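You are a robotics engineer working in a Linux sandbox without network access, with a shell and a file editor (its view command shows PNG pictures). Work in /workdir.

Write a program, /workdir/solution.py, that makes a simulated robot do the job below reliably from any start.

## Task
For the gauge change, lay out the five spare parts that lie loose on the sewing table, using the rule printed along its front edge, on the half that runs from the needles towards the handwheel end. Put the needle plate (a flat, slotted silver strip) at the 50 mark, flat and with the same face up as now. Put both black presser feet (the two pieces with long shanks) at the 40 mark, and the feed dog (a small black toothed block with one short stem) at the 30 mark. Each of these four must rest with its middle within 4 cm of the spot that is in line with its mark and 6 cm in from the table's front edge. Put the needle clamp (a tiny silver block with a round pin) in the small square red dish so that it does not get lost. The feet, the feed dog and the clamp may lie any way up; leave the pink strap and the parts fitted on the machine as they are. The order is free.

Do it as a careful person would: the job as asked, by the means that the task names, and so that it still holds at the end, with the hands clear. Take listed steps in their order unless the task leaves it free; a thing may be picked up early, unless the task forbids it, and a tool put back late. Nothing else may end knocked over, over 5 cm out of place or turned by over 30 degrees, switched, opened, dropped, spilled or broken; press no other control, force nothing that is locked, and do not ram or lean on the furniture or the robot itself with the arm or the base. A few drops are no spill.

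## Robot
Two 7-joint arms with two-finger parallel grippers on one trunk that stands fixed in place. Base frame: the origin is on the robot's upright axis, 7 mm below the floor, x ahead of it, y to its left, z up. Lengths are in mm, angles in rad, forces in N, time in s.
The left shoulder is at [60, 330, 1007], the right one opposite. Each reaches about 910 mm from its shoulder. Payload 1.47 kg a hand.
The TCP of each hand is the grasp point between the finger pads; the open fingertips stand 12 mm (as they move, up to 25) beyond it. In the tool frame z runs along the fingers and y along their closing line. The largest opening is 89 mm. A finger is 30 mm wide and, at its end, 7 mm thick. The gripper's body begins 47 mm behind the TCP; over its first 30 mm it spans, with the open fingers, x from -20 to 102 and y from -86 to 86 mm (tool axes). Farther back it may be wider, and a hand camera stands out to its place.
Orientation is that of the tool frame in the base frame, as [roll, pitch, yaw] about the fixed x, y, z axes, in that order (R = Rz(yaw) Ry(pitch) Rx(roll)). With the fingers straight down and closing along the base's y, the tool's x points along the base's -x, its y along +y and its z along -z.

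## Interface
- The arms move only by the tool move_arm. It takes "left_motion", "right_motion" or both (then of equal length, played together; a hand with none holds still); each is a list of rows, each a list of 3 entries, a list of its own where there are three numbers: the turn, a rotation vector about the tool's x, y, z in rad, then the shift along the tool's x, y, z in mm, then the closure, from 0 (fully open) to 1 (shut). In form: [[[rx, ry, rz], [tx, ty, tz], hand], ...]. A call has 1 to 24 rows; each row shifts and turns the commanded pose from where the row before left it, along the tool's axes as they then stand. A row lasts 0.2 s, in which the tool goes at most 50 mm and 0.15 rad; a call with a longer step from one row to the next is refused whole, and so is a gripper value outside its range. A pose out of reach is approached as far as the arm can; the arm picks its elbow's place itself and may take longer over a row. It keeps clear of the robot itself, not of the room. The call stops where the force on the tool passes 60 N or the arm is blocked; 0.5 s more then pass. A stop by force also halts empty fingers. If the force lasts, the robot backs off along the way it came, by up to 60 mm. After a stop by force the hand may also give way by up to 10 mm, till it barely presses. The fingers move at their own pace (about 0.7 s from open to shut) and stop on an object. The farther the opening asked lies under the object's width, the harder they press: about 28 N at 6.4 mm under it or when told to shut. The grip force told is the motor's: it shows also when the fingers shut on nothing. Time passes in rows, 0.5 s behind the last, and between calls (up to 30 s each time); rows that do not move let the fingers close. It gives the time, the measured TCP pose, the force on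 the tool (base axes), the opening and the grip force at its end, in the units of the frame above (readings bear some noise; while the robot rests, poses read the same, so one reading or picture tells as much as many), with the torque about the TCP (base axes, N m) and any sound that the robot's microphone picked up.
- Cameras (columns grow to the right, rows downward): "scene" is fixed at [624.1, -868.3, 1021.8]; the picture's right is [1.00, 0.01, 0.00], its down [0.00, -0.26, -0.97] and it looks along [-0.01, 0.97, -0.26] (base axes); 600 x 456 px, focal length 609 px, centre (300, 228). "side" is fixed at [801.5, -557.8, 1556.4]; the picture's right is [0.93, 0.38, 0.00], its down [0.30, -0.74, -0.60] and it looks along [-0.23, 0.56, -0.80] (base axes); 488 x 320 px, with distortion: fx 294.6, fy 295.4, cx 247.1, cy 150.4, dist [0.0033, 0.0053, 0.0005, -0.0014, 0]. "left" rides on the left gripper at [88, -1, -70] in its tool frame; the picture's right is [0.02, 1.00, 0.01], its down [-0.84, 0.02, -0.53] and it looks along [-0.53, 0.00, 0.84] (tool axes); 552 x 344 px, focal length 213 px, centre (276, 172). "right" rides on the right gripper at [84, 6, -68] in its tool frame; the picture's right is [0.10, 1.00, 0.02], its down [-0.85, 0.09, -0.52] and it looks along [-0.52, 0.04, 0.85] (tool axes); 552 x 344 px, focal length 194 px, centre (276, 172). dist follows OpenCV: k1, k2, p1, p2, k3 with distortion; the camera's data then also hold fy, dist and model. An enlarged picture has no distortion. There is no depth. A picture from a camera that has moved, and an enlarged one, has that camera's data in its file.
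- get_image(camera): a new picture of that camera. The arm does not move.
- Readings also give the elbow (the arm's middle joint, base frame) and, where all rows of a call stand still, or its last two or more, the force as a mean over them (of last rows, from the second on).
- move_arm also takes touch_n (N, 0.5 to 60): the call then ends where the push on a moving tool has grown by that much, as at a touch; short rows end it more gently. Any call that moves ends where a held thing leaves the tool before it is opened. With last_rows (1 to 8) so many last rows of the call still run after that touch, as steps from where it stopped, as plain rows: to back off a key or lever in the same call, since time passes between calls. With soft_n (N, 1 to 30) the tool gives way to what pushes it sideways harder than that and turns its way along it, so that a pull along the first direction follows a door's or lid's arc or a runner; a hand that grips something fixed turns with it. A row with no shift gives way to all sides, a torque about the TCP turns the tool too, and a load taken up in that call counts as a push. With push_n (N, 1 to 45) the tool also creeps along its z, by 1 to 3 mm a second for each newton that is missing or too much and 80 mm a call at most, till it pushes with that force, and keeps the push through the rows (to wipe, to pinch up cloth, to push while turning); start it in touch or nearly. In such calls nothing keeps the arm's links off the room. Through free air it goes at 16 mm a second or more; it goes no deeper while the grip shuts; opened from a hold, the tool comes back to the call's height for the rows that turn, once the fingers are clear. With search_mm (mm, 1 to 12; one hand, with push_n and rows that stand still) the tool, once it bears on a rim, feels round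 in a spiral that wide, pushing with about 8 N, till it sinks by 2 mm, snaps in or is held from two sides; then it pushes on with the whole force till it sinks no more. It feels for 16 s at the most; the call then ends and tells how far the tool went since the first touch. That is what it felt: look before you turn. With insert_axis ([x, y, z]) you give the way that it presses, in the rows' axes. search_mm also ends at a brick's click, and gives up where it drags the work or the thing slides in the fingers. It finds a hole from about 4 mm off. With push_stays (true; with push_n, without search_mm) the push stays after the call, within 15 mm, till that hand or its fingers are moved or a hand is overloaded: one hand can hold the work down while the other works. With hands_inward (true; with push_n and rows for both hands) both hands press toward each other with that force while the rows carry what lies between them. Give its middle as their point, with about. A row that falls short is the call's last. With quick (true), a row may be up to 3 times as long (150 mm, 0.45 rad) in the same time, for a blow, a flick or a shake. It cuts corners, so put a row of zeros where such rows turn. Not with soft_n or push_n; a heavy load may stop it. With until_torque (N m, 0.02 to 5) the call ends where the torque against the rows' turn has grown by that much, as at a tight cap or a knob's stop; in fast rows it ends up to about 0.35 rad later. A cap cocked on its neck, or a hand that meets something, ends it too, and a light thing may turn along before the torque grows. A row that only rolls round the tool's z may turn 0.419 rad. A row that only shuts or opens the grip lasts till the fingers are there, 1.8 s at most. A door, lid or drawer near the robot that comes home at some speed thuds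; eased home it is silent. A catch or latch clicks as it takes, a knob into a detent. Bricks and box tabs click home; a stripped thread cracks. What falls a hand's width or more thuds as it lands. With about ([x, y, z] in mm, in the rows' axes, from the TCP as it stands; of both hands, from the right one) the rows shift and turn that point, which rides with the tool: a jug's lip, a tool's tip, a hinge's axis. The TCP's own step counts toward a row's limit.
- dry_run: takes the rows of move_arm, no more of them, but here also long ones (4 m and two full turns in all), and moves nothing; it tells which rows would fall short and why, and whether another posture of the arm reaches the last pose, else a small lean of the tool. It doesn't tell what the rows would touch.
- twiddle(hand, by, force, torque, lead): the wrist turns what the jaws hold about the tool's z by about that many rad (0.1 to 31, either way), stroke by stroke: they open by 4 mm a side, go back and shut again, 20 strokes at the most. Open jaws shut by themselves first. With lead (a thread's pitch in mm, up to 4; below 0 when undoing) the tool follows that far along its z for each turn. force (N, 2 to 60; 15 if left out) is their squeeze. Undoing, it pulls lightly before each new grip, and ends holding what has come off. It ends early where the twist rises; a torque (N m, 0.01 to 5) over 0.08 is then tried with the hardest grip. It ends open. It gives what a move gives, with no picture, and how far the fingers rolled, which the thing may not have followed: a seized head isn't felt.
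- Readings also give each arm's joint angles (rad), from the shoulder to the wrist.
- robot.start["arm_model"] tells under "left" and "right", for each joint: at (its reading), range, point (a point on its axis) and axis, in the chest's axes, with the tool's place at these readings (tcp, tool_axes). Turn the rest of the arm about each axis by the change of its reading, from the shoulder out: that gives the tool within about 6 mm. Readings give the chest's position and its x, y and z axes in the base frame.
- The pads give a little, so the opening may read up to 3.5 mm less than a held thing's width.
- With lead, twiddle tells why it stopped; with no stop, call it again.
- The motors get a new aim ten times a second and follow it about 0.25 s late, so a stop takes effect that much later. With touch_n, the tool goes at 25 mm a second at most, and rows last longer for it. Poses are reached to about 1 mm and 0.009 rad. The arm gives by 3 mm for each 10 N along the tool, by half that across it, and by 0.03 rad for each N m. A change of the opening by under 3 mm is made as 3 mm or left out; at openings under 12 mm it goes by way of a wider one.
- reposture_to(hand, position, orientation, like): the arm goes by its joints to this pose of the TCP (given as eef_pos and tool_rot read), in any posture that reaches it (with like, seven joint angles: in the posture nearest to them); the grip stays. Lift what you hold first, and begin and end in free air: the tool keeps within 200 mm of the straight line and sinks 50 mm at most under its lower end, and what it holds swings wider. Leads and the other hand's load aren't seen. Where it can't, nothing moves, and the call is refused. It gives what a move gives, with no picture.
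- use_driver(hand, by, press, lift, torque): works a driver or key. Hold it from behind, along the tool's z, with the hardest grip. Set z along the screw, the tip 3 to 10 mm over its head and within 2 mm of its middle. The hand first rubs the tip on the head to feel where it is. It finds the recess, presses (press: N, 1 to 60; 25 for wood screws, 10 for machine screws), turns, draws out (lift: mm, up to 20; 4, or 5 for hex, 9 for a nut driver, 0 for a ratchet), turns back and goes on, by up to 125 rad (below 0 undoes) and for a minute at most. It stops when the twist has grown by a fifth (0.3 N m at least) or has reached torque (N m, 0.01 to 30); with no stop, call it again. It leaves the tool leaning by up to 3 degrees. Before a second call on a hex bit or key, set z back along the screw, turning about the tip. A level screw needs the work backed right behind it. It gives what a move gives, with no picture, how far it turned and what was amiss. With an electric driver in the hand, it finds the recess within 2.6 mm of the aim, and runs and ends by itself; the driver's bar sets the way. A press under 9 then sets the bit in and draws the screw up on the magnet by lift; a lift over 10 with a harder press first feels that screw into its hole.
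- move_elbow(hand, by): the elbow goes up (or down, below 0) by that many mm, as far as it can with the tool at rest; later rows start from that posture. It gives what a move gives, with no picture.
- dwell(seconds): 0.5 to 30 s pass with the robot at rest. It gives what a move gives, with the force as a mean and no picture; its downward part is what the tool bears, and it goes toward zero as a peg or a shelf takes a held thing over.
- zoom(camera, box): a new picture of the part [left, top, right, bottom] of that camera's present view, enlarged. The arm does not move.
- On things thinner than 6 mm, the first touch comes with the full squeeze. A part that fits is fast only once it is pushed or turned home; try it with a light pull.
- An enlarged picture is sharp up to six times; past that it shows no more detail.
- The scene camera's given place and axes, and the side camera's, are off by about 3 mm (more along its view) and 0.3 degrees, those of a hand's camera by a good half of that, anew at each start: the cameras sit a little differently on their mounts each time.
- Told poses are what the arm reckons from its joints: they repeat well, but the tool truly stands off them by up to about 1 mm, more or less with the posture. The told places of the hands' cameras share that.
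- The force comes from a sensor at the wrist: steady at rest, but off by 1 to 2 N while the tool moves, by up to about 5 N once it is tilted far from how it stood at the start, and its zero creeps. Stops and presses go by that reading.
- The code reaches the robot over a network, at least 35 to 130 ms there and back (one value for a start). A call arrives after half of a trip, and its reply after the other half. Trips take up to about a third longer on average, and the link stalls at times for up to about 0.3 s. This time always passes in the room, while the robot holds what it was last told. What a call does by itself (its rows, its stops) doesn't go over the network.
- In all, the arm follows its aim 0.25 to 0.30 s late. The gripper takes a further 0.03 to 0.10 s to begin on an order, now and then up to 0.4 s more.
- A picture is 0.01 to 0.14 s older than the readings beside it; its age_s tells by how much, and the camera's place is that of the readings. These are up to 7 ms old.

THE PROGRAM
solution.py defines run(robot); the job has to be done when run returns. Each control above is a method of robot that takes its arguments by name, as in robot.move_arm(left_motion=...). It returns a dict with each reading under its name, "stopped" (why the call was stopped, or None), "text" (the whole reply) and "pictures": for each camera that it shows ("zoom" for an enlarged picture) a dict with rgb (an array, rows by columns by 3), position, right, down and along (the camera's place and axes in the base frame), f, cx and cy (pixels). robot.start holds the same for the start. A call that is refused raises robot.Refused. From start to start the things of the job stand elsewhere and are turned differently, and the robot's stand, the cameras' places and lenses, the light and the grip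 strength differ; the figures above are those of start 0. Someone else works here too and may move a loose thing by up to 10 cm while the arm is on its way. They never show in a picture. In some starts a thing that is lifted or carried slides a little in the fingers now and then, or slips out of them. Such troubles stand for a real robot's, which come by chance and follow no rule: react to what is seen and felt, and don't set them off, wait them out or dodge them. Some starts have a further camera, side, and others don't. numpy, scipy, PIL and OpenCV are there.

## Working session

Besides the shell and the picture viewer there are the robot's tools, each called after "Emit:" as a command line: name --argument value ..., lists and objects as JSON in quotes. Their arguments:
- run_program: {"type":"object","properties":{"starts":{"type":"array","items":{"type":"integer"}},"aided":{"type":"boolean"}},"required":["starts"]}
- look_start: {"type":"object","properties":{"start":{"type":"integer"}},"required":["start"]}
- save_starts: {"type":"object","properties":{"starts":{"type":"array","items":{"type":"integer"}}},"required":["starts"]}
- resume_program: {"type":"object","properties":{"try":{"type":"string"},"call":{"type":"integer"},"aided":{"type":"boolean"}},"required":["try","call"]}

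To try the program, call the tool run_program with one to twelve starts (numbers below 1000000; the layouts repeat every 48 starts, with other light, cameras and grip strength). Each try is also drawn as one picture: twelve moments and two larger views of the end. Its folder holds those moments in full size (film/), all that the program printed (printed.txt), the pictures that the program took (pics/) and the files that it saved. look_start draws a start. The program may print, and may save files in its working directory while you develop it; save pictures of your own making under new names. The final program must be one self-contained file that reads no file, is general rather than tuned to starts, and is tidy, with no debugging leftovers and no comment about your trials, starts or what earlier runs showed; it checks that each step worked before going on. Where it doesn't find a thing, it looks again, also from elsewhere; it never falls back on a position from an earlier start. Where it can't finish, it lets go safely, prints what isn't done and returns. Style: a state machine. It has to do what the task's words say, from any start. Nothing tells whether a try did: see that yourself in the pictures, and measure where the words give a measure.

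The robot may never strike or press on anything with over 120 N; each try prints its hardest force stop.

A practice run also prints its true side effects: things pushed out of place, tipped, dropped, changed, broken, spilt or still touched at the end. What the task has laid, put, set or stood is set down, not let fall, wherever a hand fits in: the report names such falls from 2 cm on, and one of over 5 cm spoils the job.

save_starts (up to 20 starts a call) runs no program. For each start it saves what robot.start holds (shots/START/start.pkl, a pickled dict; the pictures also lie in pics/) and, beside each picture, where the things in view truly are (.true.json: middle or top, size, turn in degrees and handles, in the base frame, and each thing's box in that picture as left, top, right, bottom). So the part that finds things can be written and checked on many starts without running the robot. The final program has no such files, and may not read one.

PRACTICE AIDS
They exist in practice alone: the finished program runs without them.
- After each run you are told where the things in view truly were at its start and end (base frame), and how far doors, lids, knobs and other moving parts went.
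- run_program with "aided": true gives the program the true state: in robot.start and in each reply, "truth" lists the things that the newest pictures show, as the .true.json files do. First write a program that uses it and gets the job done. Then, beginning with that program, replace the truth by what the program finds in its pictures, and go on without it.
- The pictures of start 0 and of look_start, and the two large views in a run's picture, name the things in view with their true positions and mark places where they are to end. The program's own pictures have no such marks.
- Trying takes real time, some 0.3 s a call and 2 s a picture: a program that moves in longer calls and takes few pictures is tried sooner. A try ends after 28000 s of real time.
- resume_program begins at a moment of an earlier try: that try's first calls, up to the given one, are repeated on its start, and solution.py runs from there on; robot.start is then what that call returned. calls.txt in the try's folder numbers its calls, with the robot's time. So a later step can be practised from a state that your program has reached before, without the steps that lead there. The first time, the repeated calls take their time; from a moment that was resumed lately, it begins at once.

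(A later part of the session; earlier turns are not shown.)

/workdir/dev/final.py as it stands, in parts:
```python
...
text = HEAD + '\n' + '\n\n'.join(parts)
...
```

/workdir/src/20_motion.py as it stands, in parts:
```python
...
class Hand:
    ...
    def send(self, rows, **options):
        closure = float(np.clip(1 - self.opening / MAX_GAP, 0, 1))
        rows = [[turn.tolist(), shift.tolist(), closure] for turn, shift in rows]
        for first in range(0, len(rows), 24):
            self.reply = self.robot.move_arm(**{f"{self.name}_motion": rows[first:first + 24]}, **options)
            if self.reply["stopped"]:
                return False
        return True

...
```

Emit:
run_program --starts '[36,37,38,39,40,41,42,43,44,45,46,47]'

```text
start 36: the program ran to its end; ended at 348 s after 169 calls; force stops 0; side effects: none; picture: runs/025_start36/film.png
truly, at the start (base frame, mm): three eighths needle plate middle [637.0, -147.0, 791.0], turned 14.0 degrees; 50 cm mark of the table rule top [613.0, -441.0, 789.0], turned -95.0 degrees; three eighths outer presser foot middle [690.0, -79.0, 798.0], turned -93.0 degrees; 40 cm mark of the table rule top [622.0, -337.0, 789.0], turned -95.0 degrees; three eighths inner presser foot middle [669.0, -76.0, 805.0], turned -96.0 degrees; three eighths feed dog middle [666.0, -1.0, 794.0], turned -88.0 degrees; 30 cm mark of the table rule top [631.0, -232.0, 789.0], turned -95.0 degrees; three eighths needle clamp middle [701.0, 31.0, 793.0], turned -29.0 degrees; screw dish top [734.0, 427.0, 793.0], turned 135.0 degrees; bobbin winder lever middle [781.0, -304.0, 1027.0], turned to 0.0 degrees (shut 0.0, open 25.0); winder spindle middle [787.0, -277.0, 1025.0], turned to 0.0 degrees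 (shut 0.0, open 360.0); stitch length dial middle [723.0, -233.0, 842.0], turned to 0.0 degrees (shut -192.0, open 135.0); reverse lever middle [731.0, -332.0, 861.0], turned to -0.0 degrees (shut 0.0, open 24.0); three eighths presser foot sole middle [664.0, -75.0, 804.0], turned to 27.0 degrees (shut -4.0, open 27.0); handwheel middle [778.0, -383.0, 957.0], turned to 0.0 degrees (shut 0.0, open 360.0); thread take-up link middle [772.0, 45.0, 986.0], turned to 0.0 degrees (shut 0.0, open 52.0)
truly, at the end (base frame, mm): three eighths needle plate middle [614.0, -441.0, 791.0], turned 18.0 degrees; 50 cm mark of the table rule top [613.0, -441.0, 789.0], turned -95.0 degrees; three eighths outer presser foot middle [627.0, -356.0, 798.0], turned -94.0 degrees; 40 cm mark of the table rule top [622.0, -337.0, 789.0], turned -95.0 degrees; three eighths inner presser foot middle [625.0, -315.0, 797.0], turned 166.0 degrees; three eighths feed dog middle [632.0, -230.0, 794.0], turned -104.0 degrees; 30 cm mark of the table rule top [631.0, -232.0, 789.0], turned -95.0 degrees; three eighths needle clamp middle [734.0, 426.0, 797.0], turned -28.0 degrees; screw dish top [734.0, 427.0, 793.0], turned 135.0 degrees; three eighths presser foot sole middle [601.0, -352.0, 804.0], turned to 26.5 degrees (shut -4.0, open 27.0); screw dish middle [734.0, 427.0, 796.0], turned 135.0 degrees; handwheel middle [778.0, -383.0, 957.0], turned to 0.0 degrees (shut 0.0, open 360.0); reverse lever middle [731.0, -332.0, 861.0], turned to -0.0 degrees (shut 0.0, open 24.0); speed knob middle [760.0, -517.0, 814.0], turned to 0.0 degrees (shut -70.0, open 70.0); bobbin winder lever middle [781.0, -304.0, 1027.0], turned to 0.0 degrees (shut 0.0, open 25.0); power switch middle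 [760.0, -585.0, 830.0], turned to -13.0 degrees (shut -13.0, open 13.0)
truly, parts that move: bobbin winder lever turns from 0 (shut) to 25 (open) degrees: 0 at the start, 0 to 0 on the way, 0 at the end; winder spindle turns from 0 (shut) to 360 (open) degrees: 0 at the start, 0 to 0 on the way, 0 at the end; stitch length dial turns from -192 (shut) to 135 (open) degrees: 0 at the start, 0 to 0 on the way, 0 at the end; reverse lever turns from 0 (shut) to 24 (open) degrees: -0 at the start, -0 to -0 on the way, -0 at the end; three eighths presser foot sole turns from -4 (shut) to 27 (open) degrees: 27 at the start, 26.5 to 27 on the way, 26.5 at the end; handwheel turns from 0 (shut) to 360 (open) degrees: 0 at the start, 0 to 0 on the way, 0 at the end; thread take-up link turns from 0 (shut) to 52 (open) degrees: 0 at the start, 0 to 0 on the way, 0 at the end; speed knob turns from -70 (shut) to 70 (open) degrees: 0 at the start, 0 to 0 on the way, 0 at the end
All five parts are laid out.

start 37: the program ran to its end; ended at 336 s after 156 calls; force stops 0; side effects: none; picture: runs/025_start37/film.png
truly, at the start (base frame, mm): three eighths needle plate middle [661.0, -101.0, 711.0], turned 173.0 degrees; 50 cm mark of the table rule top [664.0, -347.0, 710.0], turned -93.0 degrees; three eighths outer presser foot middle [722.0, -24.0, 717.0], turned -91.0 degrees; 40 cm mark of the table rule top [669.0, -254.0, 710.0], turned -93.0 degrees; three eighths inner presser foot middle [703.0, -22.0, 724.0], turned -95.0 degrees; three eighths feed dog middle [697.0, 45.0, 714.0], turned -86.0 degrees; 30 cm mark of the table rule top [674.0, -161.0, 710.0], turned -93.0 degrees; three eighths needle clamp middle [727.0, 73.0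, 713.0], turned -27.0 degrees; screw dish top [758.0, 495.0, 713.0], turned 97.0 degrees; bobbin winder lever middle [809.0, -220.0, 920.0], turned to 0.0 degrees (shut 0.0, open 25.0); handwheel middle [809.0, -291.0, 858.0], turned to 0.0 degrees (shut 0.0, open 360.0); reverse lever middle [766.0, -247.0, 773.0], turned to -0.0 degrees (shut 0.0, open 24.0); stitch length dial middle [755.0, -159.0, 757.0], turned to 0.0 degrees (shut -192.0, open 135.0); three eighths presser foot sole middle [698.0, -21.0, 722.0], turned to 27.0 degrees (shut -4.0, open 27.0); thread take-up link middle [790.0, 88.0, 884.0], turned to 0.0 degrees (shut 0.0, open 52.0); left tension knob middle [774.0, 135.0, 814.0], turned to 0.0 degrees (shut -120.0, open 120.0)
truly, at the end (base frame, mm): three eighths needle plate middle [664.0, -347.0, 711.0], turned 173.0 degrees; 50 cm mark of the table rule top [664.0, -347.0, 710.0], turned -93.0 degrees; three eighths outer presser foot middle [674.0, -274.0, 717.0], turned -92.0 degrees; 40 cm mark of the table rule top [669.0, -254.0, 710.0], turned -93.0 degrees; three eighths inner presser foot middle [670.0, -233.0, 717.0], turned 176.0 degrees; three eighths feed dog middle [664.0, -149.0, 714.0], turned -121.0 degrees; 30 cm mark of the table rule top [674.0, -161.0, 710.0], turned -93.0 degrees; screw dish top [758.0, 495.0, 713.0], turned 97.0 degrees; three eighths presser foot sole middle [650.0, -271.0, 722.0], turned to 26.5 degrees (shut -4.0, open 27.0); screw dish middle [758.0, 495.0, 716.0], turned 97.0 degrees; speed knob middle [796.0, -409.0, 732.0], turned to 0.0 degrees (shut -70.0, open 70.0); handwheel middle [809.0, -291.0, 858.0], turned to 0.0 degrees (shut 0.0, open 360.0); reverse lever middle [766.0,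 -247.0, 773.0], turned to -0.0 degrees (shut 0.0, open 24.0)
truly, parts that move: bobbin winder lever turns from 0 (shut) to 25 (open) degrees: 0 at the start, 0 to 0 on the way, 0 at the end; handwheel turns from 0 (shut) to 360 (open) degrees: 0 at the start, 0 to 0 on the way, 0 at the end; reverse lever turns from 0 (shut) to 24 (open) degrees: -0 at the start, -0 to -0 on the way, -0 at the end; stitch length dial turns from -192 (shut) to 135 (open) degrees: 0 at the start, 0 to 0 on the way, 0 at the end; three eighths presser foot sole turns from -4 (shut) to 27 (open) degrees: 27 at the start, 26.4 to 27 on the way, 26.5 at the end; thread take-up link turns from 0 (shut) to 52 (open) degrees: 0 at the start, 0 to 0 on the way, 0 at the end; left tension knob turns from -120 (shut) to 120 (open) degrees: 0 at the start, 0 to 0 on the way, 0 at the end; speed knob turns from -70 (shut) to 70 (open) degrees: 0 at the start, 0 to 0 on the way, 0 at the end
All five parts are laid out.

start 38: the program ran to its end; ended at 311 s after 146 calls; force stops 0; side effects: none; picture: runs/025_start38/film.png
truly, at the start (base frame, mm): three eighths needle plate middle [645.0, -11.0, 731.0], turned 30.0 degrees; 50 cm mark of the table rule top [674.0, -247.0, 730.0], turned -85.0 degrees; three eighths outer presser foot middle [685.0, 89.0, 737.0], turned -83.0 degrees; 40 cm mark of the table rule top [665.0, -153.0, 730.0], turned -85.0 degrees; three eighths inner presser foot middle [665.0, 88.0, 744.0], turned -86.0 degrees; three eighths feed dog middle [650.0, 155.0, 734.0], turned -78.0 degrees; 30 cm mark of the table rule top [656.0, -58.0, 730.0], turned -85.0 degrees; three eighths needle clamp middle [676.0, 188.0, 733.0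], turned -19.0 degrees; screw dish top [613.0, 601.0, 733.0], turned -108.0 degrees; bobbin winder lever middle [802.0, -98.0, 946.0], turned to 0.0 degrees (shut 0.0, open 25.0); winder spindle middle [803.0, -73.0, 943.0], turned to 0.0 degrees (shut 0.0, open 360.0); handwheel middle [812.0, -169.0, 882.0], turned to 0.0 degrees (shut 0.0, open 360.0); reverse lever middle [762.0, -131.0, 795.0], turned to -0.0 degrees (shut 0.0, open 24.0); stitch length dial middle [738.0, -44.0, 778.0], turned to 0.0 degrees (shut -192.0, open 135.0); speed knob middle [817.0, -292.0, 752.0], turned to 0.0 degrees (shut -70.0, open 70.0); three eighths presser foot sole middle [661.0, 88.0, 743.0], turned to 27.0 degrees (shut -4.0, open 27.0)
truly, at the end (base frame, mm): three eighths needle plate middle [674.0, -247.0, 731.0], turned 30.0 degrees; 50 cm mark of the table rule top [674.0, -247.0, 730.0], turned -85.0 degrees; three eighths outer presser foot middle [671.0, -170.0, 737.0], turned -72.0 degrees; 40 cm mark of the table rule top [665.0, -153.0, 730.0], turned -85.0 degrees; three eighths inner presser foot middle [663.0, -131.0, 737.0], turned -160.0 degrees; three eighths feed dog middle [657.0, -55.0, 734.0], turned -85.0 degrees; 30 cm mark of the table rule top [656.0, -58.0, 730.0], turned -85.0 degrees; three eighths needle clamp middle [613.0, 608.0, 736.0], turned 35.0 degrees; screw dish top [613.0, 601.0, 733.0], turned -108.0 degrees; screw dish middle [613.0, 601.0, 736.0], turned -108.0 degrees; left tension knob middle [714.0, 257.0, 836.0], turned to 0.0 degrees (shut -120.0, open 120.0); right tension knob middle [718.0, 223.0, 844.0], turned to 0.0 degrees (shut -120.0, open 120.0); thread take-up link middle [738.0, 212.0, 908.0], turned to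 0.0 degrees (shut 0.0, open 52.0); three eighths presser foot sole middle [648.0, -175.0, 743.0], turned to 27.0 degrees (shut -4.0, open 27.0); denim strap middle [631.0, 256.0, 655.0], its own corners [[384.0, 289.0, 519.0], [395.0, 222.0, 519.0], [923.0, 221.0, 731.0], [920.0, 290.0, 731.0]], 77% lying open
truly, parts that move: bobbin winder lever turns from 0 (shut) to 25 (open) degrees: 0 at the start, 0 to 0 on the way, 0 at the end; winder spindle turns from 0 (shut) to 360 (open) degrees: 0 at the start, 0 to 0 on the way, 0 at the end; handwheel turns from 0 (shut) to 360 (open) degrees: 0 at the start, 0 to 0 on the way, 0 at the end; reverse lever turns from 0 (shut) to 24 (open) degrees: -0 at the start, -0 to -0 on the way, -0 at the end; stitch length dial turns from -192 (shut) to 135 (open) degrees: 0 at the start, 0 to 0 on the way, 0 at the end; speed knob turns from -70 (shut) to 70 (open) degrees: 0 at the start, 0 to 0 on the way, 0 at the end; three eighths presser foot sole turns from -4 (shut) to 27 (open) degrees: 27 at the start, 26.8 to 27 on the way, 27 at the end; left tension knob turns from -120 (shut) to 120 (open) degrees: 0 at the start, 0 to 0 on the way, 0 at the end
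All five parts are laid out.

start 39: the program ran to its end; ended at 333 s after 162 calls; force stops 0; side effects: none; picture: runs/025_start39/film.png
truly, at the start (base frame, mm): three eighths needle plate middle [641.0, -93.0, 745.0], turned 85.0 degrees; 50 cm mark of the table rule top [634.0, -363.0, 744.0], turned -90.0 degrees; three eighths outer presser foot middle [676.0, -23.0, 752.0], turned -88.0 degrees; 40 cm mark of the table rule top [634.0, -266.0, 744.0], turned -90.0 degrees; three eighths inner presser foot middle [656.0, -22.0, 759.0], turned -92.0 degrees; three eighths feed dog middle [647.0, 47.0, 748.0], turned -83.0 degrees; 30 cm mark of the table rule top [634.0, -169.0, 744.0], turned -90.0 degrees; three eighths needle clamp middle [677.0, 79.0, 747.0], turned -24.0 degrees; screw dish top [693.0, 416.0, 747.0], turned -106.0 degrees; thread take-up link middle [742.0, 97.0, 926.0], turned to 0.0 degrees (shut 0.0, open 52.0); right tension knob middle [722.0, 110.0, 860.0], turned to 0.0 degrees (shut -120.0, open 120.0); left tension knob middle [722.0, 145.0, 852.0], turned to 0.0 degrees (shut -120.0, open 120.0); stitch key middle [731.0, 64.0, 874.0], slid to -0.0 (shut 0.0, open 3.0); lamp key middle [731.0, 44.0, 874.0], slid to -0.0 (shut 0.0, open 3.0); three eighths presser foot sole middle [652.0, -22.0, 757.0], turned to 27.0 degrees (shut -4.0, open 27.0); bobbin winder lever middle [778.0, -223.0, 964.0], turned to 0.0 degrees (shut 0.0, open 25.0)
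truly, at the end (base frame, mm): three eighths needle plate middle [635.0, -363.0, 745.0], turned 75.0 degrees; 50 cm mark of the table rule top [634.0, -363.0, 744.0], turned -90.0 degrees; three eighths outer presser foot middle [640.0, -283.0, 752.0], turned -89.0 degrees; 40 cm mark of the table rule top [634.0, -266.0, 744.0], turned -90.0 degrees; three eighths inner presser foot middle [635.0, -244.0, 751.0], turned 169.0 degrees; three eighths feed dog middle [636.0, -168.0, 748.0], turned -110.0 degrees; 30 cm mark of the table rule top [634.0, -169.0, 744.0], turned -90.0 degrees; three eighths needle clamp middle [692.0, 416.0, 751.0], turned -24.0 degrees; screw dish top [693.0, 416.0, 747.0], turned -106.0 degrees; three eighths presser foot sole middle [615.0, -282.0, 757.0], turned to 26.6 degrees (shut -4.0, open 27.0); screw dish middle [693.0, 416.0, 750.0], turned -106.0 degrees; power switch middle [781.0, -484.0, 782.0], turned to -13.0 degrees (shut -13.0, open 13.0); handwheel middle [782.0, -296.0, 899.0], turned to 0.0 degrees (shut 0.0, open 360.0); speed knob middle [776.0, -421.0, 767.0], turned to 0.0 degrees (shut -70.0, open 70.0); reverse lever middle [734.0, -253.0, 810.0], turned to -0.0 degrees (shut 0.0, open 24.0); bobbin winder lever middle [778.0, -223.0, 964.0], turned to 0.0 degrees (shut 0.0, open 25.0)
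truly, parts that move: thread take-up link turns from 0 (shut) to 52 (open) degrees: 0 at the start, 0 to 0 on the way, 0 at the end; right tension knob turns from -120 (shut) to 120 (open) degrees: 0 at the start, 0 to 0 on the way, 0 at the end; left tension knob turns from -120 (shut) to 120 (open) degrees: 0 at the start, 0 to 0 on the way, 0 at the end; stitch key slides from 0 (shut) to 3 (open) mm: -0 at the start, -0 to -0 on the way, -0 at the end; lamp key slides from 0 (shut) to 3 (open) mm: -0 at the start, -0 to -0 on the way, -0 at the end; three eighths presser foot sole turns from -4 (shut) to 27 (open) degrees: 27 at the start, 26.6 to 27 on the way, 26.6 at the end; bobbin winder lever turns from 0 (shut) to 25 (open) degrees: 0 at the start, 0 to 0 on the way, 0 at the end; winder spindle turns from 0 (shut) to 360 (open) degrees: 0 at the start, 0 to 0 on the way, 0 at the end
All five parts are laid out.

start 40: the program ran to its end; ended at 320 s after 148 calls; force stops 0; side effects: none; picture: runs/025_start40/film.png
truly, at the start (base frame, mm): three eighths needle plate middle [625.0, 1.0, 798.0], turned 27.0 degrees; 50 cm mark of the table rule top [684.0, -285.0, 796.0], turned -86.0 degrees; three eighths outer presser foot middle [707.0, 88.0, 805.0], turned -85.0 degrees; 40 cm mark of the table rule top [677.0, -179.0, 796.0], turned -86.0 degrees; three eighths inner presser foot middle [685.0, 88.0, 812.0], turned -88.0 degrees; three eighths feed dog middle [670.0, 162.0, 801.0], turned -80.0 degrees; 30 cm mark of the table rule top [670.0, -74.0, 796.0], turned -86.0 degrees; three eighths needle clamp middle [701.0, 199.0, 800.0], turned -20.0 degrees; screw dish top [758.0, 479.0, 800.0], turned -135.0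 degrees; left tension knob middle [746.0, 274.0, 914.0], turned to 0.0 degrees (shut -120.0, open 120.0); thread take-up link middle [770.0, 223.0, 994.0], turned to 0.0 degrees (shut 0.0, open 52.0); right tension knob middle [748.0, 236.0, 923.0], turned to 0.0 degrees (shut -120.0, open 120.0); stitch key middle [761.0, 186.0, 938.0], slid to -0.0 (shut 0.0, open 3.0); lamp key middle [762.0, 164.0, 938.0], slid to -0.0 (shut 0.0, open 3.0); three eighths presser foot sole middle [680.0, 88.0, 810.0], turned to 27.0 degrees (shut -4.0, open 27.0); quarter inch needle clamp middle [800.0, 252.0, 867.0], turned -86.0 degrees
truly, at the end (base frame, mm): three eighths needle plate middle [684.0, -285.0, 798.0], turned 27.0 degrees; 50 cm mark of the table rule top [684.0, -285.0, 796.0], turned -86.0 degrees; three eighths outer presser foot middle [685.0, -195.0, 805.0], turned -76.0 degrees; 40 cm mark of the table rule top [677.0, -179.0, 796.0], turned -86.0 degrees; three eighths inner presser foot middle [677.0, -157.0, 805.0], turned -176.0 degrees; three eighths feed dog middle [661.0, -62.0, 801.0], turned -116.0 degrees; 30 cm mark of the table rule top [670.0, -74.0, 796.0], turned -86.0 degrees; three eighths needle clamp middle [759.0, 480.0, 804.0], turned -21.0 degrees; screw dish top [758.0, 479.0, 800.0], turned -135.0 degrees; left tension knob middle [746.0, 274.0, 914.0], turned to 0.0 degrees (shut -120.0, open 120.0); screw dish middle [758.0, 479.0, 803.0], turned -135.0 degrees; right tension knob middle [748.0, 236.0, 923.0], turned to 0.0 degrees (shut -120.0, open 120.0); three eighths presser foot sole middle [658.0, -200.0, 811.0], turned to 26.4 degrees (shut -4.0, open 27.0); thread take-up link middle [770.0, 223.0, 994.0], turned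 to 0.0 degrees (shut 0.0, open 52.0); denim strap middle [653.0, 267.0, 705.0], its own corners [[397.0, 327.0, 515.0], [390.0, 252.0, 515.0], [979.0, 230.0, 797.0], [978.0, 306.0, 797.0]], 77% lying open
truly, parts that move: left tension knob turns from -120 (shut) to 120 (open) degrees: 0 at the start, 0 to 0 on the way, 0 at the end; thread take-up link turns from 0 (shut) to 52 (open) degrees: 0 at the start, 0 to 0 on the way, 0 at the end; right tension knob turns from -120 (shut) to 120 (open) degrees: 0 at the start, 0 to 0 on the way, 0 at the end; stitch key slides from 0 (shut) to 3 (open) mm: -0 at the start, -0 to -0 on the way, -0 at the end; lamp key slides from 0 (shut) to 3 (open) mm: -0 at the start, -0 to -0 on the way, -0 at the end; three eighths presser foot sole turns from -4 (shut) to 27 (open) degrees: 27 at the start, 26.4 to 27 on the way, 26.4 at the end; stitch length dial turns from -192 (shut) to 135 (open) degrees: 0 at the start, 0 to 0 on the way, 0 at the end; reverse lever turns from 0 (shut) to 24 (open) degrees: -0 at the start, -0 to -0 on the way, -0 at the end
All five parts are laid out.

start 41: the program ran to its end; ended at 376 s after 161 calls; force stops 0; side effects: none; picture: runs/025_start41/film.png
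truly, at the start (base frame, mm): three eighths needle plate middle [634.0, -178.0, 799.0], turned 178.0 degrees; 50 cm mark of the table rule top [621.0, -470.0, 798.0], turned -96.0 degrees; three eighths outer presser foot middle [704.0, -108.0, 806.0], turned -94.0 degrees; 40 cm mark of the table rule top [632.0, -365.0, 798.0], turned -96.0 degrees; three eighths inner presser foot middle [683.0, -105.0, 814.0], turned -97.0 degrees; three eighths feed dog middle [681.0, -29.0, 802.0], turned -89.0 degrees; 30 cm mark of the table rule top [643.0, -261.0, 798.0], turned -96.0 degrees; three eighths needle clamp middle [716.0, 2.0, 801.0], turned -30.0 degrees; screw dish top [677.0, 265.0, 802.0], turned -141.0 degrees; reverse lever middle [741.0, -362.0, 870.0], turned to -0.0 degrees (shut 0.0, open 24.0); bobbin winder lever middle [792.0, -335.0, 1036.0], turned to 0.0 degrees (shut 0.0, open 25.0); handwheel middle [787.0, -414.0, 966.0], turned to 0.0 degrees (shut 0.0, open 360.0); stitch length dial middle [734.0, -263.0, 851.0], turned to 0.0 degrees (shut -192.0, open 135.0); winder spindle middle [798.0, -308.0, 1033.0], turned to 0.0 degrees (shut 0.0, open 360.0); three eighths presser foot sole middle [678.0, -104.0, 812.0], turned to 27.0 degrees (shut -4.0, open 27.0); speed knob middle [767.0, -548.0, 823.0], turned to 0.0 degrees (shut -70.0, open 70.0)
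truly, at the end (base frame, mm): three eighths needle plate middle [623.0, -471.0, 799.0], turned 178.0 degrees; 50 cm mark of the table rule top [621.0, -470.0, 798.0], turned -96.0 degrees; three eighths outer presser foot middle [638.0, -382.0, 806.0], turned -95.0 degrees; 40 cm mark of the table rule top [632.0, -365.0, 798.0], turned -96.0 degrees; three eighths inner presser foot middle [636.0, -337.0, 806.0], turned 169.0 degrees; three eighths feed dog middle [644.0, -258.0, 802.0], turned -105.0 degrees; 30 cm mark of the table rule top [643.0, -261.0, 798.0], turned -96.0 degrees; three eighths needle clamp middle [717.0, 3.0, 801.0], turned -30.0 degrees; screw dish top [677.0, 265.0, 802.0], turned -141.0 degrees; three eighths presser foot sole middle [611.0, -378.0, 812.0], turned to 26.4 degrees (shut -4.0, open 27.0); reverse lever middle [741.0, -362.0, 870.0], turned to -0.0 degrees (shut 0.0, open 24.0); handwheel middle [787.0, -414.0, 966.0], turned to 0.0 degrees (shut 0.0, open 360.0); bobbin winder lever middle [792.0, -335.0, 1036.0], turned to 0.0 degrees (shut 0.0, open 25.0); screw dish middle [677.0, 265.0, 805.0], turned -141.0 degrees; speed knob middle [767.0, -548.0, 823.0], turned to 0.0 degrees (shut -70.0, open 70.0); winder spindle middle [798.0, -308.0, 1033.0], turned to 0.0 degrees (shut 0.0, open 360.0)
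truly, parts that move: reverse lever turns from 0 (shut) to 24 (open) degrees: -0 at the start, -0 to -0 on the way, -0 at the end; bobbin winder lever turns from 0 (shut) to 25 (open) degrees: 0 at the start, 0 to 0 on the way, 0 at the end; handwheel turns from 0 (shut) to 360 (open) degrees: 0 at the start, 0 to 0 on the way, 0 at the end; stitch length dial turns from -192 (shut) to 135 (open) degrees: 0 at the start, 0 to 0 on the way, 0 at the end; winder spindle turns from 0 (shut) to 360 (open) degrees: 0 at the start, 0 to 0 on the way, 0 at the end; three eighths presser foot sole turns from -4 (shut) to 27 (open) degrees: 27 at the start, 26.3 to 27 on the way, 26.4 at the end; speed knob turns from -70 (shut) to 70 (open) degrees: 0 at the start, 0 to 0 on the way, 0 at the end; power switch turns from -13 (shut) to 13 (open) degrees: -13 at the start, -13 to -13 on the way, -13 at the end
Not done: needle clamp

start 42: the program ran to its end; ended at 309 s after 147 calls; force stops 0; side effects: none; picture: runs/025_start42/film.png
truly, at the start (base frame, mm): three eighths needle plate middle [671.0, -147.0, 718.0], turned -156.0 degrees; 50 cm mark of the table rule top [681.0, -386.0, 717.0], turned -97.0 degrees; three eighths outer presser foot middle [761.0, -67.0, 724.0], turned -96.0 degrees; 40 cm mark of the table rule top [692.0, -294.0, 717.0], turned -97.0 degrees; three eighths inner presser foot middle [742.0, -64.0, 731.0], turned -99.0 degrees; three eighths feed dog middle [742.0, 3.0, 721.0], turned -90.0 degrees; 30 cm mark of the table rule top [704.0, -201.0, 717.0], turned -97.0 degrees; three eighths needle clamp middle [774.0, 29.0, 720.0], turned -31.0 degrees; screw dish top [849.0, 366.0, 720.0], turned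 -14.0 degrees; left tension knob middle [825.0, 87.0, 821.0], turned to 0.0 degrees (shut -120.0, open 120.0); right tension knob middle [821.0, 54.0, 828.0], turned to 0.0 degrees (shut -120.0, open 120.0); thread take-up link middle [838.0, 39.0, 891.0], turned to 0.0 degrees (shut 0.0, open 52.0); stitch key middle [824.0, 9.0, 842.0], slid to -0.0 (shut 0.0, open 3.0); lamp key middle [821.0, -11.0, 842.0], slid to -0.0 (shut 0.0, open 3.0); quarter inch needle clamp middle [869.0, 60.0, 779.0], turned -97.0 degrees; reverse lever middle [789.0, -293.0, 781.0], turned to -0.0 degrees (shut 0.0, open 24.0)
truly, at the end (base frame, mm): three eighths needle plate middle [682.0, -386.0, 718.0], turned -157.0 degrees; 50 cm mark of the table rule top [681.0, -386.0, 717.0], turned -97.0 degrees; three eighths outer presser foot middle [695.0, -314.0, 724.0], turned -95.0 degrees; 40 cm mark of the table rule top [692.0, -294.0, 717.0], turned -97.0 degrees; three eighths inner presser foot middle [696.0, -272.0, 724.0], turned 165.0 degrees; three eighths feed dog middle [705.0, -200.0, 721.0], turned -106.0 degrees; 30 cm mark of the table rule top [704.0, -201.0, 717.0], turned -97.0 degrees; three eighths needle clamp middle [851.0, 373.0, 723.0], turned 19.0 degrees; screw dish top [850.0, 367.0, 720.0], turned -14.0 degrees; three eighths presser foot sole middle [672.0, -310.0, 729.0], turned to 26.6 degrees (shut -4.0, open 27.0); power switch middle [806.0, -518.0, 753.0], turned to -13.0 degrees (shut -13.0, open 13.0); handwheel middle [829.0, -340.0, 865.0], turned to 0.0 degrees (shut 0.0, open 360.0); speed knob middle [809.0, -458.0, 739.0], turned to 0.0 degrees (shut -70.0, open 70.0); reverse lever middle [789.0, -293.0, 781.0], turned to -0.0 degrees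 (shut 0.0, open 24.0)
truly, parts that move: left tension knob turns from -120 (shut) to 120 (open) degrees: 0 at the start, 0 to 0 on the way, 0 at the end; right tension knob turns from -120 (shut) to 120 (open) degrees: 0 at the start, 0 to 0 on the way, 0 at the end; thread take-up link turns from 0 (shut) to 52 (open) degrees: 0 at the start, 0 to 0 on the way, 0 at the end; stitch key slides from 0 (shut) to 3 (open) mm: -0 at the start, -0 to -0 on the way, -0 at the end; lamp key slides from 0 (shut) to 3 (open) mm: -0 at the start, -0 to -0 on the way, -0 at the end; reverse lever turns from 0 (shut) to 24 (open) degrees: -0 at the start, -0 to -0 on the way, -0 at the end; handwheel turns from 0 (shut) to 360 (open) degrees: 0 at the start, 0 to 0 on the way, 0 at the end; bobbin winder lever turns from 0 (shut) to 25 (open) degrees: 0 at the start, 0 to 0 on the way, 0 at the end
All five parts are laid out.

start 43: the program ran to its end; ended at 317 s after 149 calls; force stops 0; side effects: none; picture: runs/025_start43/film.png
truly, at the start (base frame, mm): three eighths needle plate middle [677.0, -23.0, 731.0], turned -176.0 degrees; 50 cm mark of the table rule top [674.0, -298.0, 730.0], turned -85.0 degrees; three eighths outer presser foot middle [687.0, 44.0, 738.0], turned -84.0 degrees; 40 cm mark of the table rule top [666.0, -201.0, 730.0], turned -85.0 degrees; three eighths inner presser foot middle [667.0, 43.0, 745.0], turned -87.0 degrees; three eighths feed dog middle [652.0, 112.0, 734.0], turned -78.0 degrees; 30 cm mark of the table rule top [657.0, -105.0, 730.0], turned -85.0 degrees; three eighths needle clamp middle [679.0, 145.0, 733.0], turned -19.0 degrees; screw dish top [738.0, 475.0, 733.0], turned 99.0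 degrees; reverse lever middle [764.0, -180.0, 796.0], turned to -0.0 degrees (shut 0.0, open 24.0); bobbin winder lever middle [805.0, -146.0, 949.0], turned to 0.0 degrees (shut 0.0, open 25.0); handwheel middle [815.0, -219.0, 885.0], turned to 0.0 degrees (shut 0.0, open 360.0); winder spindle middle [807.0, -121.0, 947.0], turned to 0.0 degrees (shut 0.0, open 360.0); left tension knob middle [719.0, 215.0, 838.0], turned to 0.0 degrees (shut -120.0, open 120.0); stitch length dial middle [741.0, -91.0, 779.0], turned to 0.0 degrees (shut -192.0, open 135.0); right tension knob middle [722.0, 181.0, 846.0], turned to 0.0 degrees (shut -120.0, open 120.0)
truly, at the end (base frame, mm): three eighths needle plate middle [675.0, -298.0, 731.0], turned -176.0 degrees; 50 cm mark of the table rule top [674.0, -298.0, 730.0], turned -85.0 degrees; three eighths outer presser foot middle [674.0, -221.0, 738.0], turned -85.0 degrees; 40 cm mark of the table rule top [666.0, -201.0, 730.0], turned -85.0 degrees; three eighths inner presser foot middle [665.0, -181.0, 738.0], turned -174.0 degrees; three eighths feed dog middle [657.0, -104.0, 734.0], turned -85.0 degrees; 30 cm mark of the table rule top [657.0, -105.0, 730.0], turned -85.0 degrees; three eighths needle clamp middle [738.0, 475.0, 737.0], turned -19.0 degrees; screw dish top [738.0, 475.0, 733.0], turned 99.0 degrees; screw dish middle [738.0, 475.0, 736.0], turned 99.0 degrees; three eighths presser foot sole middle [649.0, -221.0, 743.0], turned to 27.0 degrees (shut -4.0, open 27.0); left tension knob middle [719.0, 215.0, 838.0], turned to 0.0 degrees (shut -120.0, open 120.0); right tension knob middle [722.0, 181.0, 846.0], turned to 0.0 degrees (shut -120.0, open 120.0)
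truly, parts that move: reverse lever turns from 0 (shut) to 24 (open) degrees: -0 at the start, -0 to -0 on the way, -0 at the end; bobbin winder lever turns from 0 (shut) to 25 (open) degrees: 0 at the start, 0 to 0 on the way, 0 at the end; handwheel turns from 0 (shut) to 360 (open) degrees: 0 at the start, 0 to 0 on the way, 0 at the end; winder spindle turns from 0 (shut) to 360 (open) degrees: 0 at the start, 0 to 0 on the way, 0 at the end; left tension knob turns from -120 (shut) to 120 (open) degrees: 0 at the start, 0 to 0 on the way, 0 at the end; stitch length dial turns from -192 (shut) to 135 (open) degrees: 0 at the start, 0 to 0 on the way, 0 at the end; right tension knob turns from -120 (shut) to 120 (open) degrees: 0 at the start, 0 to 0 on the way, 0 at the end; speed knob turns from -70 (shut) to 70 (open) degrees: 0 at the start, 0 to 0 on the way, 0 at the end
All five parts are laid out.

start 44: the program ran to its end; ended at 342 s after 159 calls; force stops 0; side effects: none; picture: runs/025_start44/film.png
truly, at the start (base frame, mm): three eighths needle plate middle [656.0, 3.0, 797.0], turned -143.0 degrees; 50 cm mark of the table rule top [680.0, -285.0, 796.0], turned -83.0 degrees; three eighths outer presser foot middle [682.0, 81.0, 804.0], turned -82.0 degrees; 40 cm mark of the table rule top [668.0, -182.0, 796.0], turned -83.0 degrees; three eighths inner presser foot middle [661.0, 79.0, 812.0], turned -85.0 degrees; three eighths feed dog middle [642.0, 152.0, 800.0], turned -77.0 degrees; 30 cm mark of the table rule top [656.0, -79.0, 796.0], turned -83.0 degrees; three eighths needle clamp middle [670.0, 189.0, 799.0], turned -17.0 degrees; screw dish top [599.0, 626.0, 800.0], turned 146.0 degrees;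 thread take-up link middle [736.0, 217.0, 990.0], turned to 0.0 degrees (shut 0.0, open 52.0); right tension knob middle [714.0, 228.0, 920.0], turned to 0.0 degrees (shut -120.0, open 120.0); left tension knob middle [709.0, 265.0, 912.0], turned to 0.0 degrees (shut -120.0, open 120.0); stitch key middle [729.0, 180.0, 935.0], slid to -0.0 (shut 0.0, open 3.0); lamp key middle [732.0, 158.0, 935.0], slid to -0.0 (shut 0.0, open 3.0); three eighths presser foot sole middle [656.0, 79.0, 810.0], turned to 27.0 degrees (shut -4.0, open 27.0); quarter inch needle clamp middle [764.0, 247.0, 866.0], turned -83.0 degrees
truly, at the end (base frame, mm): three eighths needle plate middle [683.0, -284.0, 797.0], turned -142.0 degrees; 50 cm mark of the table rule top [680.0, -285.0, 796.0], turned -83.0 degrees; three eighths outer presser foot middle [677.0, -200.0, 804.0], turned -83.0 degrees; 40 cm mark of the table rule top [668.0, -182.0, 796.0], turned -83.0 degrees; three eighths inner presser foot middle [666.0, -160.0, 804.0], turned 175.0 degrees; three eighths feed dog middle [651.0, -77.0, 800.0], turned -113.0 degrees; 30 cm mark of the table rule top [656.0, -79.0, 796.0], turned -83.0 degrees; three eighths needle clamp middle [598.0, 626.0, 803.0], turned 23.0 degrees; screw dish top [599.0, 626.0, 800.0], turned 146.0 degrees; screw dish middle [599.0, 626.0, 803.0], turned 146.0 degrees; left tension knob middle [709.0, 265.0, 912.0], turned to 0.0 degrees (shut -120.0, open 120.0); three eighths presser foot sole middle [651.0, -201.0, 810.0], turned to 26.4 degrees (shut -4.0, open 27.0); right tension knob middle [714.0, 228.0, 920.0], turned to 0.0 degrees (shut -120.0, open 120.0); thread take-up link middle [736.0, 217.0, 990.0], turned to 0.0 degrees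 (shut 0.0, open 52.0); denim strap middle [620.0, 261.0, 716.0], its own corners [[351.0, 291.0, 570.0], [364.0, 218.0, 570.0], [938.0, 233.0, 797.0], [933.0, 307.0, 797.0]], 77% lying open
truly, parts that move: thread take-up link turns from 0 (shut) to 52 (open) degrees: 0 at the start, 0 to 0 on the way, 0 at the end; right tension knob turns from -120 (shut) to 120 (open) degrees: 0 at the start, 0 to 0 on the way, 0 at the end; left tension knob turns from -120 (shut) to 120 (open) degrees: 0 at the start, 0 to 0 on the way, 0 at the end; stitch key slides from 0 (shut) to 3 (open) mm: -0 at the start, -0 to -0 on the way, -0 at the end; lamp key slides from 0 (shut) to 3 (open) mm: -0 at the start, -0 to -0 on the way, -0 at the end; three eighths presser foot sole turns from -4 (shut) to 27 (open) degrees: 27 at the start, 26.4 to 27 on the way, 26.4 at the end; stitch length dial turns from -192 (shut) to 135 (open) degrees: 0 at the start, 0 to 0 on the way, 0 at the end; bobbin winder lever turns from 0 (shut) to 25 (open) degrees: 0 at the start, 0 to 0 on the way, 0 at the end
All five parts are laid out.

start 45: the program ran to its end; ended at 324 s after 151 calls; force stops 0; side effects: none; picture: runs/025_start45/film.png
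truly, at the start (base frame, mm): three eighths needle plate middle [655.0, -163.0, 794.0], turned -95.0 degrees; 50 cm mark of the table rule top [596.0, -480.0, 792.0], turned -97.0 degrees; three eighths outer presser foot middle [685.0, -124.0, 801.0], turned -95.0 degrees; 40 cm mark of the table rule top [609.0, -377.0, 792.0], turned -97.0 degrees; three eighths inner presser foot middle [664.0, -120.0, 808.0], turned -98.0 degrees; three eighths feed dog middle [663.0, -45.0, 797.0], turned -90.0 degrees; 30 cm mark of the table rule top [621.0, -274.0, 792.0], turned -97.0 degrees; three eighths needle clamp middle [698.0, -15.0, 796.0], turned -31.0 degrees; screw dish top [746.0, 247.0, 796.0], turned 90.0 degrees; right tension knob middle [751.0, 12.0, 917.0], turned to 0.0 degrees (shut -120.0, open 120.0); thread take-up link middle [770.0, -4.0, 987.0], turned to 0.0 degrees (shut 0.0, open 52.0); stitch key middle [754.0, -38.0, 932.0], slid to -0.0 (shut 0.0, open 3.0); left tension knob middle [755.0, 50.0, 909.0], turned to 0.0 degrees (shut -120.0, open 120.0); lamp key middle [752.0, -60.0, 932.0], slid to -0.0 (shut 0.0, open 3.0); bobbin winder lever middle [767.0, -350.0, 1028.0], turned to 0.0 degrees (shut 0.0, open 25.0); three eighths presser foot sole middle [659.0, -119.0, 807.0], turned to 27.0 degrees (shut -4.0, open 27.0)
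truly, at the end (base frame, mm): three eighths needle plate middle [598.0, -481.0, 794.0], turned -125.0 degrees; 50 cm mark of the table rule top [596.0, -480.0, 792.0], turned -97.0 degrees; three eighths outer presser foot middle [613.0, -396.0, 801.0], turned -97.0 degrees; 40 cm mark of the table rule top [609.0, -377.0, 792.0], turned -97.0 degrees; three eighths inner presser foot middle [612.0, -355.0, 801.0], turned 161.0 degrees; three eighths feed dog middle [622.0, -271.0, 797.0], turned -106.0 degrees; 30 cm mark of the table rule top [621.0, -274.0, 792.0], turned -97.0 degrees; three eighths needle clamp middle [748.0, 246.0, 800.0], turned -30.0 degrees; screw dish top [746.0, 247.0, 796.0], turned 90.0 degrees; three eighths presser foot sole middle [587.0, -391.0, 807.0], turned to 26.7 degrees (shut -4.0, open 27.0); reverse lever middle [717.0, -376.0, 864.0], turned to -0.0 degrees (shut 0.0, open 24.0); handwheel middle [762.0, -428.0, 959.0], turned to 0.0 degrees (shut 0.0, open 360.0); bobbin winder lever middle [767.0, -350.0, 1028.0], turned to 0.0 degrees (shut 0.0, open 25.0); winder spindle middle [774.0, -323.0, 1026.0], turned to 0.0 degrees (shut 0.0, open 360.0); speed knob middle [739.0, -560.0, 817.0], turned to 0.0 degrees (shut -70.0, open 70.0); stitch length dial middle [712.0, -277.0, 845.0], turned to 0.0 degrees (shut -192.0, open 135.0)
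truly, parts that move: right tension knob turns from -120 (shut) to 120 (open) degrees: 0 at the start, 0 to 0 on the way, 0 at the end; thread take-up link turns from 0 (shut) to 52 (open) degrees: 0 at the start, 0 to 0 on the way, 0 at the end; stitch key slides from 0 (shut) to 3 (open) mm: -0 at the start, -0 to -0 on the way, -0 at the end; left tension knob turns from -120 (shut) to 120 (open) degrees: 0 at the start, 0 to 0 on the way, 0 at the end; lamp key slides from 0 (shut) to 3 (open) mm: -0 at the start, -0 to -0 on the way, -0 at the end; bobbin winder lever turns from 0 (shut) to 25 (open) degrees: 0 at the start, 0 to 0 on the way, 0 at the end; three eighths presser foot sole turns from -4 (shut) to 27 (open) degrees: 27 at the start, 26.6 to 27 on the way, 26.7 at the end; winder spindle turns from 0 (shut) to 360 (open) degrees: 0 at the start, 0 to 0 on the way, 0 at the end
All five parts are laid out.

start 46: the program ran to its end; ended at 350 s after 164 calls; force stops 0; side effects: none; picture: runs/025_start46/film.png
truly, at the start (base frame, mm): three eighths needle plate middle [536.0, 454.0, 800.0], turned -50.0 degrees; 50 cm mark of the table rule top [755.0, 205.0, 798.0], turned -49.0 degrees; three eighths outer presser foot middle [546.0, 511.0, 807.0], turned -47.0 degrees; 40 cm mark of the table rule top [686.0, 283.0, 798.0], turned -49.0 degrees; three eighths inner presser foot middle [529.0, 497.0, 814.0], turned -50.0 degrees; three eighths feed dog middle [473.0, 547.0, 803.0], turned -42.0 degrees; 30 cm mark of the table rule top [616.0, 362.0, 798.0], turned -49.0 degrees; three eighths needle clamp middle [474.0, 594.0, 802.0], turned 17.0 degrees; screw dish top [344.0, 891.0, 802.0], turned -91.0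 degrees; lamp key middle [543.0, 604.0, 939.0], slid to -0.0 (shut 0.0, open 3.0); thread take-up link middle [514.0, 656.0, 995.0], turned to 0.0 degrees (shut 0.0, open 52.0); stitch key middle [529.0, 621.0, 939.0], slid to -0.0 (shut 0.0, open 3.0); right tension knob middle [488.0, 652.0, 924.0], turned to 0.0 degrees (shut -120.0, open 120.0); three eighths presser foot sole middle [525.0, 495.0, 812.0], turned to 27.0 degrees (shut -4.0, open 27.0); left tension knob middle [463.0, 681.0, 916.0], turned to 0.0 degrees (shut -120.0, open 120.0); quarter inch needle clamp middle [520.0, 697.0, 869.0], turned -49.0 degrees
truly, at the end (base frame, mm): three eighths needle plate middle [743.0, 197.0, 800.0], turned -50.0 degrees; 50 cm mark of the table rule top [755.0, 205.0, 798.0], turned -49.0 degrees; three eighths outer presser foot middle [701.0, 274.0, 807.0], turned -37.0 degrees; 40 cm mark of the table rule top [686.0, 283.0, 798.0], turned -49.0 degrees; three eighths inner presser foot middle [670.0, 300.0, 806.0], turned 13.0 degrees; three eighths feed dog middle [614.0, 363.0, 803.0], turned -48.0 degrees; 30 cm mark of the table rule top [616.0, 362.0, 798.0], turned -49.0 degrees; three eighths needle clamp middle [346.0, 891.0, 806.0], turned -50.0 degrees; screw dish top [344.0, 890.0, 802.0], turned -91.0 degrees; lamp key middle [543.0, 604.0, 939.0], slid to -0.0 (shut 0.0, open 3.0); stitch key middle [529.0, 621.0, 939.0], slid to -0.0 (shut 0.0, open 3.0); right tension knob middle [488.0, 652.0, 924.0], turned to 0.0 degrees (shut -120.0, open 120.0); thread take-up link middle [514.0, 656.0, 995.0], turned to 0.0 degrees (shut 0.0, open 52.0); left tension knob middle [463.0, 681.0, 916.0], turned to 0.0 degrees (shut -120.0, open 120.0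); denim strap middle [394.0, 617.0, 712.0], its own corners [[143.0, 507.0, 545.0], [180.0, 441.0, 545.0], [673.0, 790.0, 800.0], [625.0, 848.0, 800.0]], 79% lying open; stitch length dial middle [680.0, 428.0, 851.0], turned to 0.0 degrees (shut -192.0, open 135.0)
truly, parts that move: lamp key slides from 0 (shut) to 3 (open) mm: -0 at the start, -0 to -0 on the way, -0 at the end; thread take-up link turns from 0 (shut) to 52 (open) degrees: 0 at the start, 0 to 0 on the way, 0 at the end; stitch key slides from 0 (shut) to 3 (open) mm: -0 at the start, -0 to -0 on the way, -0 at the end; right tension knob turns from -120 (shut) to 120 (open) degrees: 0 at the start, 0 to 0 on the way, 0 at the end; three eighths presser foot sole turns from -4 (shut) to 27 (open) degrees: 27 at the start, 25.7 to 27 on the way, 25.7 at the end; left tension knob turns from -120 (shut) to 120 (open) degrees: 0 at the start, 0 to 0 on the way, 0 at the end; reverse lever turns from 0 (shut) to 24 (open) degrees: -0 at the start, -0 to -0 on the way, -0 at the end; stitch length dial turns from -192 (shut) to 135 (open) degrees: 0 at the start, 0 to 0 on the way, 0 at the end
The needle clamp didn't arrive (slipped); taking it up again.
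All five parts are laid out.

start 47: the program ran to its end; ended at 293 s after 144 calls; force stops 0; side effects: none; picture: runs/025_start47/film.png
truly, at the start (base frame, mm): three eighths needle plate middle [625.0, -143.0, 807.0], turned 144.0 degrees; 50 cm mark of the table rule top [606.0, -423.0, 806.0], turned -93.0 degrees; three eighths outer presser foot middle [673.0, -56.0, 814.0], turned -92.0 degrees; 40 cm mark of the table rule top [612.0, -318.0, 806.0], turned -93.0 degrees; three eighths inner presser foot middle [651.0, -54.0, 822.0], turned -95.0 degrees; three eighths feed dog middle [646.0, 22.0, 810.0], turned -86.0 degrees; 30 cm mark of the table rule top [618.0, -213.0, 806.0], turned -93.0 degrees; three eighths needle clamp middle [680.0, 54.0, 809.0], turned -27.0 degrees; screw dish top [632.0, 268.0, 809.0], turned 9.0 degrees; right tension knob middle [731.0, 86.0, 932.0], turned to 0.0 degrees (shut -120.0, open 120.0); thread take-up link middle [751.0, 70.0, 1004.0], turned to 0.0 degrees (shut 0.0, open 52.0); left tension knob middle [733.0, 124.0, 924.0], turned to 0.0 degrees (shut -120.0, open 120.0); stitch key middle [738.0, 35.0, 947.0], slid to -0.0 (shut 0.0, open 3.0); lamp key middle [736.0, 12.0, 947.0], slid to -0.0 (shut 0.0, open 3.0); screw dish middle [632.0, 268.0, 812.0], turned 9.0 degrees; three eighths presser foot sole middle [646.0, -53.0, 820.0], turned to 27.0 degrees (shut -4.0, open 27.0)
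truly, at the end (base frame, mm): three eighths needle plate middle [607.0, -424.0, 807.0], turned 155.0 degrees; 50 cm mark of the table rule top [606.0, -423.0, 806.0], turned -93.0 degrees; three eighths outer presser foot middle [619.0, -337.0, 814.0], turned -93.0 degrees; 40 cm mark of the table rule top [612.0, -318.0, 806.0], turned -93.0 degrees; three eighths inner presser foot middle [615.0, -295.0, 814.0], turned 148.0 degrees; three eighths feed dog middle [621.0, -210.0, 810.0], turned -104.0 degrees; 30 cm mark of the table rule top [618.0, -213.0, 806.0], turned -93.0 degrees; three eighths needle clamp middle [633.0, 267.0, 813.0], turned -27.0 degrees; screw dish top [632.0, 268.0, 809.0], turned 9.0 degrees; three eighths presser foot sole middle [592.0, -334.0, 820.0], turned to 26.5 degrees (shut -4.0, open 27.0); screw dish middle [632.0, 268.0, 812.0], turned 9.0 degrees; handwheel middle [770.0, -360.0, 974.0], turned to 0.0 degrees (shut 0.0, open 360.0); reverse lever middle [722.0, -310.0, 878.0], turned to -0.0 degrees (shut 0.0, open 24.0); speed knob middle [756.0, -495.0, 831.0], turned to 0.0 degrees (shut -70.0, open 70.0); bobbin winder lever middle [771.0, -280.0, 1045.0], turned to 0.0 degrees (shut 0.0, open 25.0); winder spindle middle [776.0, -253.0, 1043.0], turned to 0.0 degrees (shut 0.0, open 360.0)
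truly, parts that move: right tension knob turns from -120 (shut) to 120 (open) degrees: 0 at the start, 0 to 0 on the way, 0 at the end; thread take-up link turns from 0 (shut) to 52 (open) degrees: 0 at the start, 0 to 0 on the way, 0 at the end; left tension knob turns from -120 (shut) to 120 (open) degrees: 0 at the start, 0 to 0 on the way, 0 at the end; stitch key slides from 0 (shut) to 3 (open) mm: -0 at the start, -0 to -0 on the way, -0 at the end; lamp key slides from 0 (shut) to 3 (open) mm: -0 at the start, -0 to -0 on the way, -0 at the end; three eighths presser foot sole turns from -4 (shut) to 27 (open) degrees: 27 at the start, 26.5 to 27 on the way, 26.5 at the end; stitch length dial turns from -192 (shut) to 135 (open) degrees: 0 at the start, 0 to 0 on the way, 0 at the end; bobbin winder lever turns from 0 (shut) to 25 (open) degrees: 0 at the start, 0 to 0 on the way, 0 at the end
All five parts are laid out.
```

```bash
cd /workdir && python3 - <<'EOF'
from PIL import Image, ImageDraw
import glob
fs=sorted(glob.glob('runs/025_start41/pics/*_zoom.png'))[-22:]+sorted(glob.glob('runs/025_start37/pics/*_zoom.png'))[-4:-1]
W,H=280,175
im=Image.new('RGB',(W*5,H*5))
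for i,f in enumerate(fs):
    p=Image.open(f).convert('RGB').resize((W,H)); ImageDraw.Draw(p).text((3,3),f[14:16]+' '+f[-12:-9],fill=(0,0,255)); im.paste(p,(i%5*W,i//5*H))
im.save('/tmp/m41.png')
EOF
sed -n 112,170p runs/025_start41/calls.txt | tr '\n' ';' | sed 's/ s / /g; s/move_arm/m/g'
```

```text
112 238.3 m;113 240.2 m;114 245.7 m;115 246.8 m;116 246.9 zoom;117 248.6 m;118 248.7 zoom;119 253.6 m;120 256.2 m;121 256.4 zoom;122 258.2 m;123 258.3 zoom;124 268.9 m;125 269.0 zoom;126 270.8 m;127 270.9 zoom;128 282.2 m;129 282.3 zoom;130 284.1 m;131 284.2 zoom;132 294.6 m;133 294.7 zoom;134 296.5 m;135 296.6 zoom;136 306.8 m;137 306.9 zoom;138 308.7 m;139 308.8 zoom;140 318.7 m;141 318.8 zoom;142 320.6 m;143 320.7 zoom;144 330.1 m;145 330.2 zoom;146 332.0 m;147 332.1 zoom;148 341.7 m;149 341.8 zoom;150 343.6 m;151 343.8 zoom;152 354.0 m;153 354.1 zoom;154 355.9 m;155 356.0 zoom;156 366.6 m;157 368.9 m;158 369.0 zoom;159 370.7 m;160 370.8 zoom;161 375.7 m;
```

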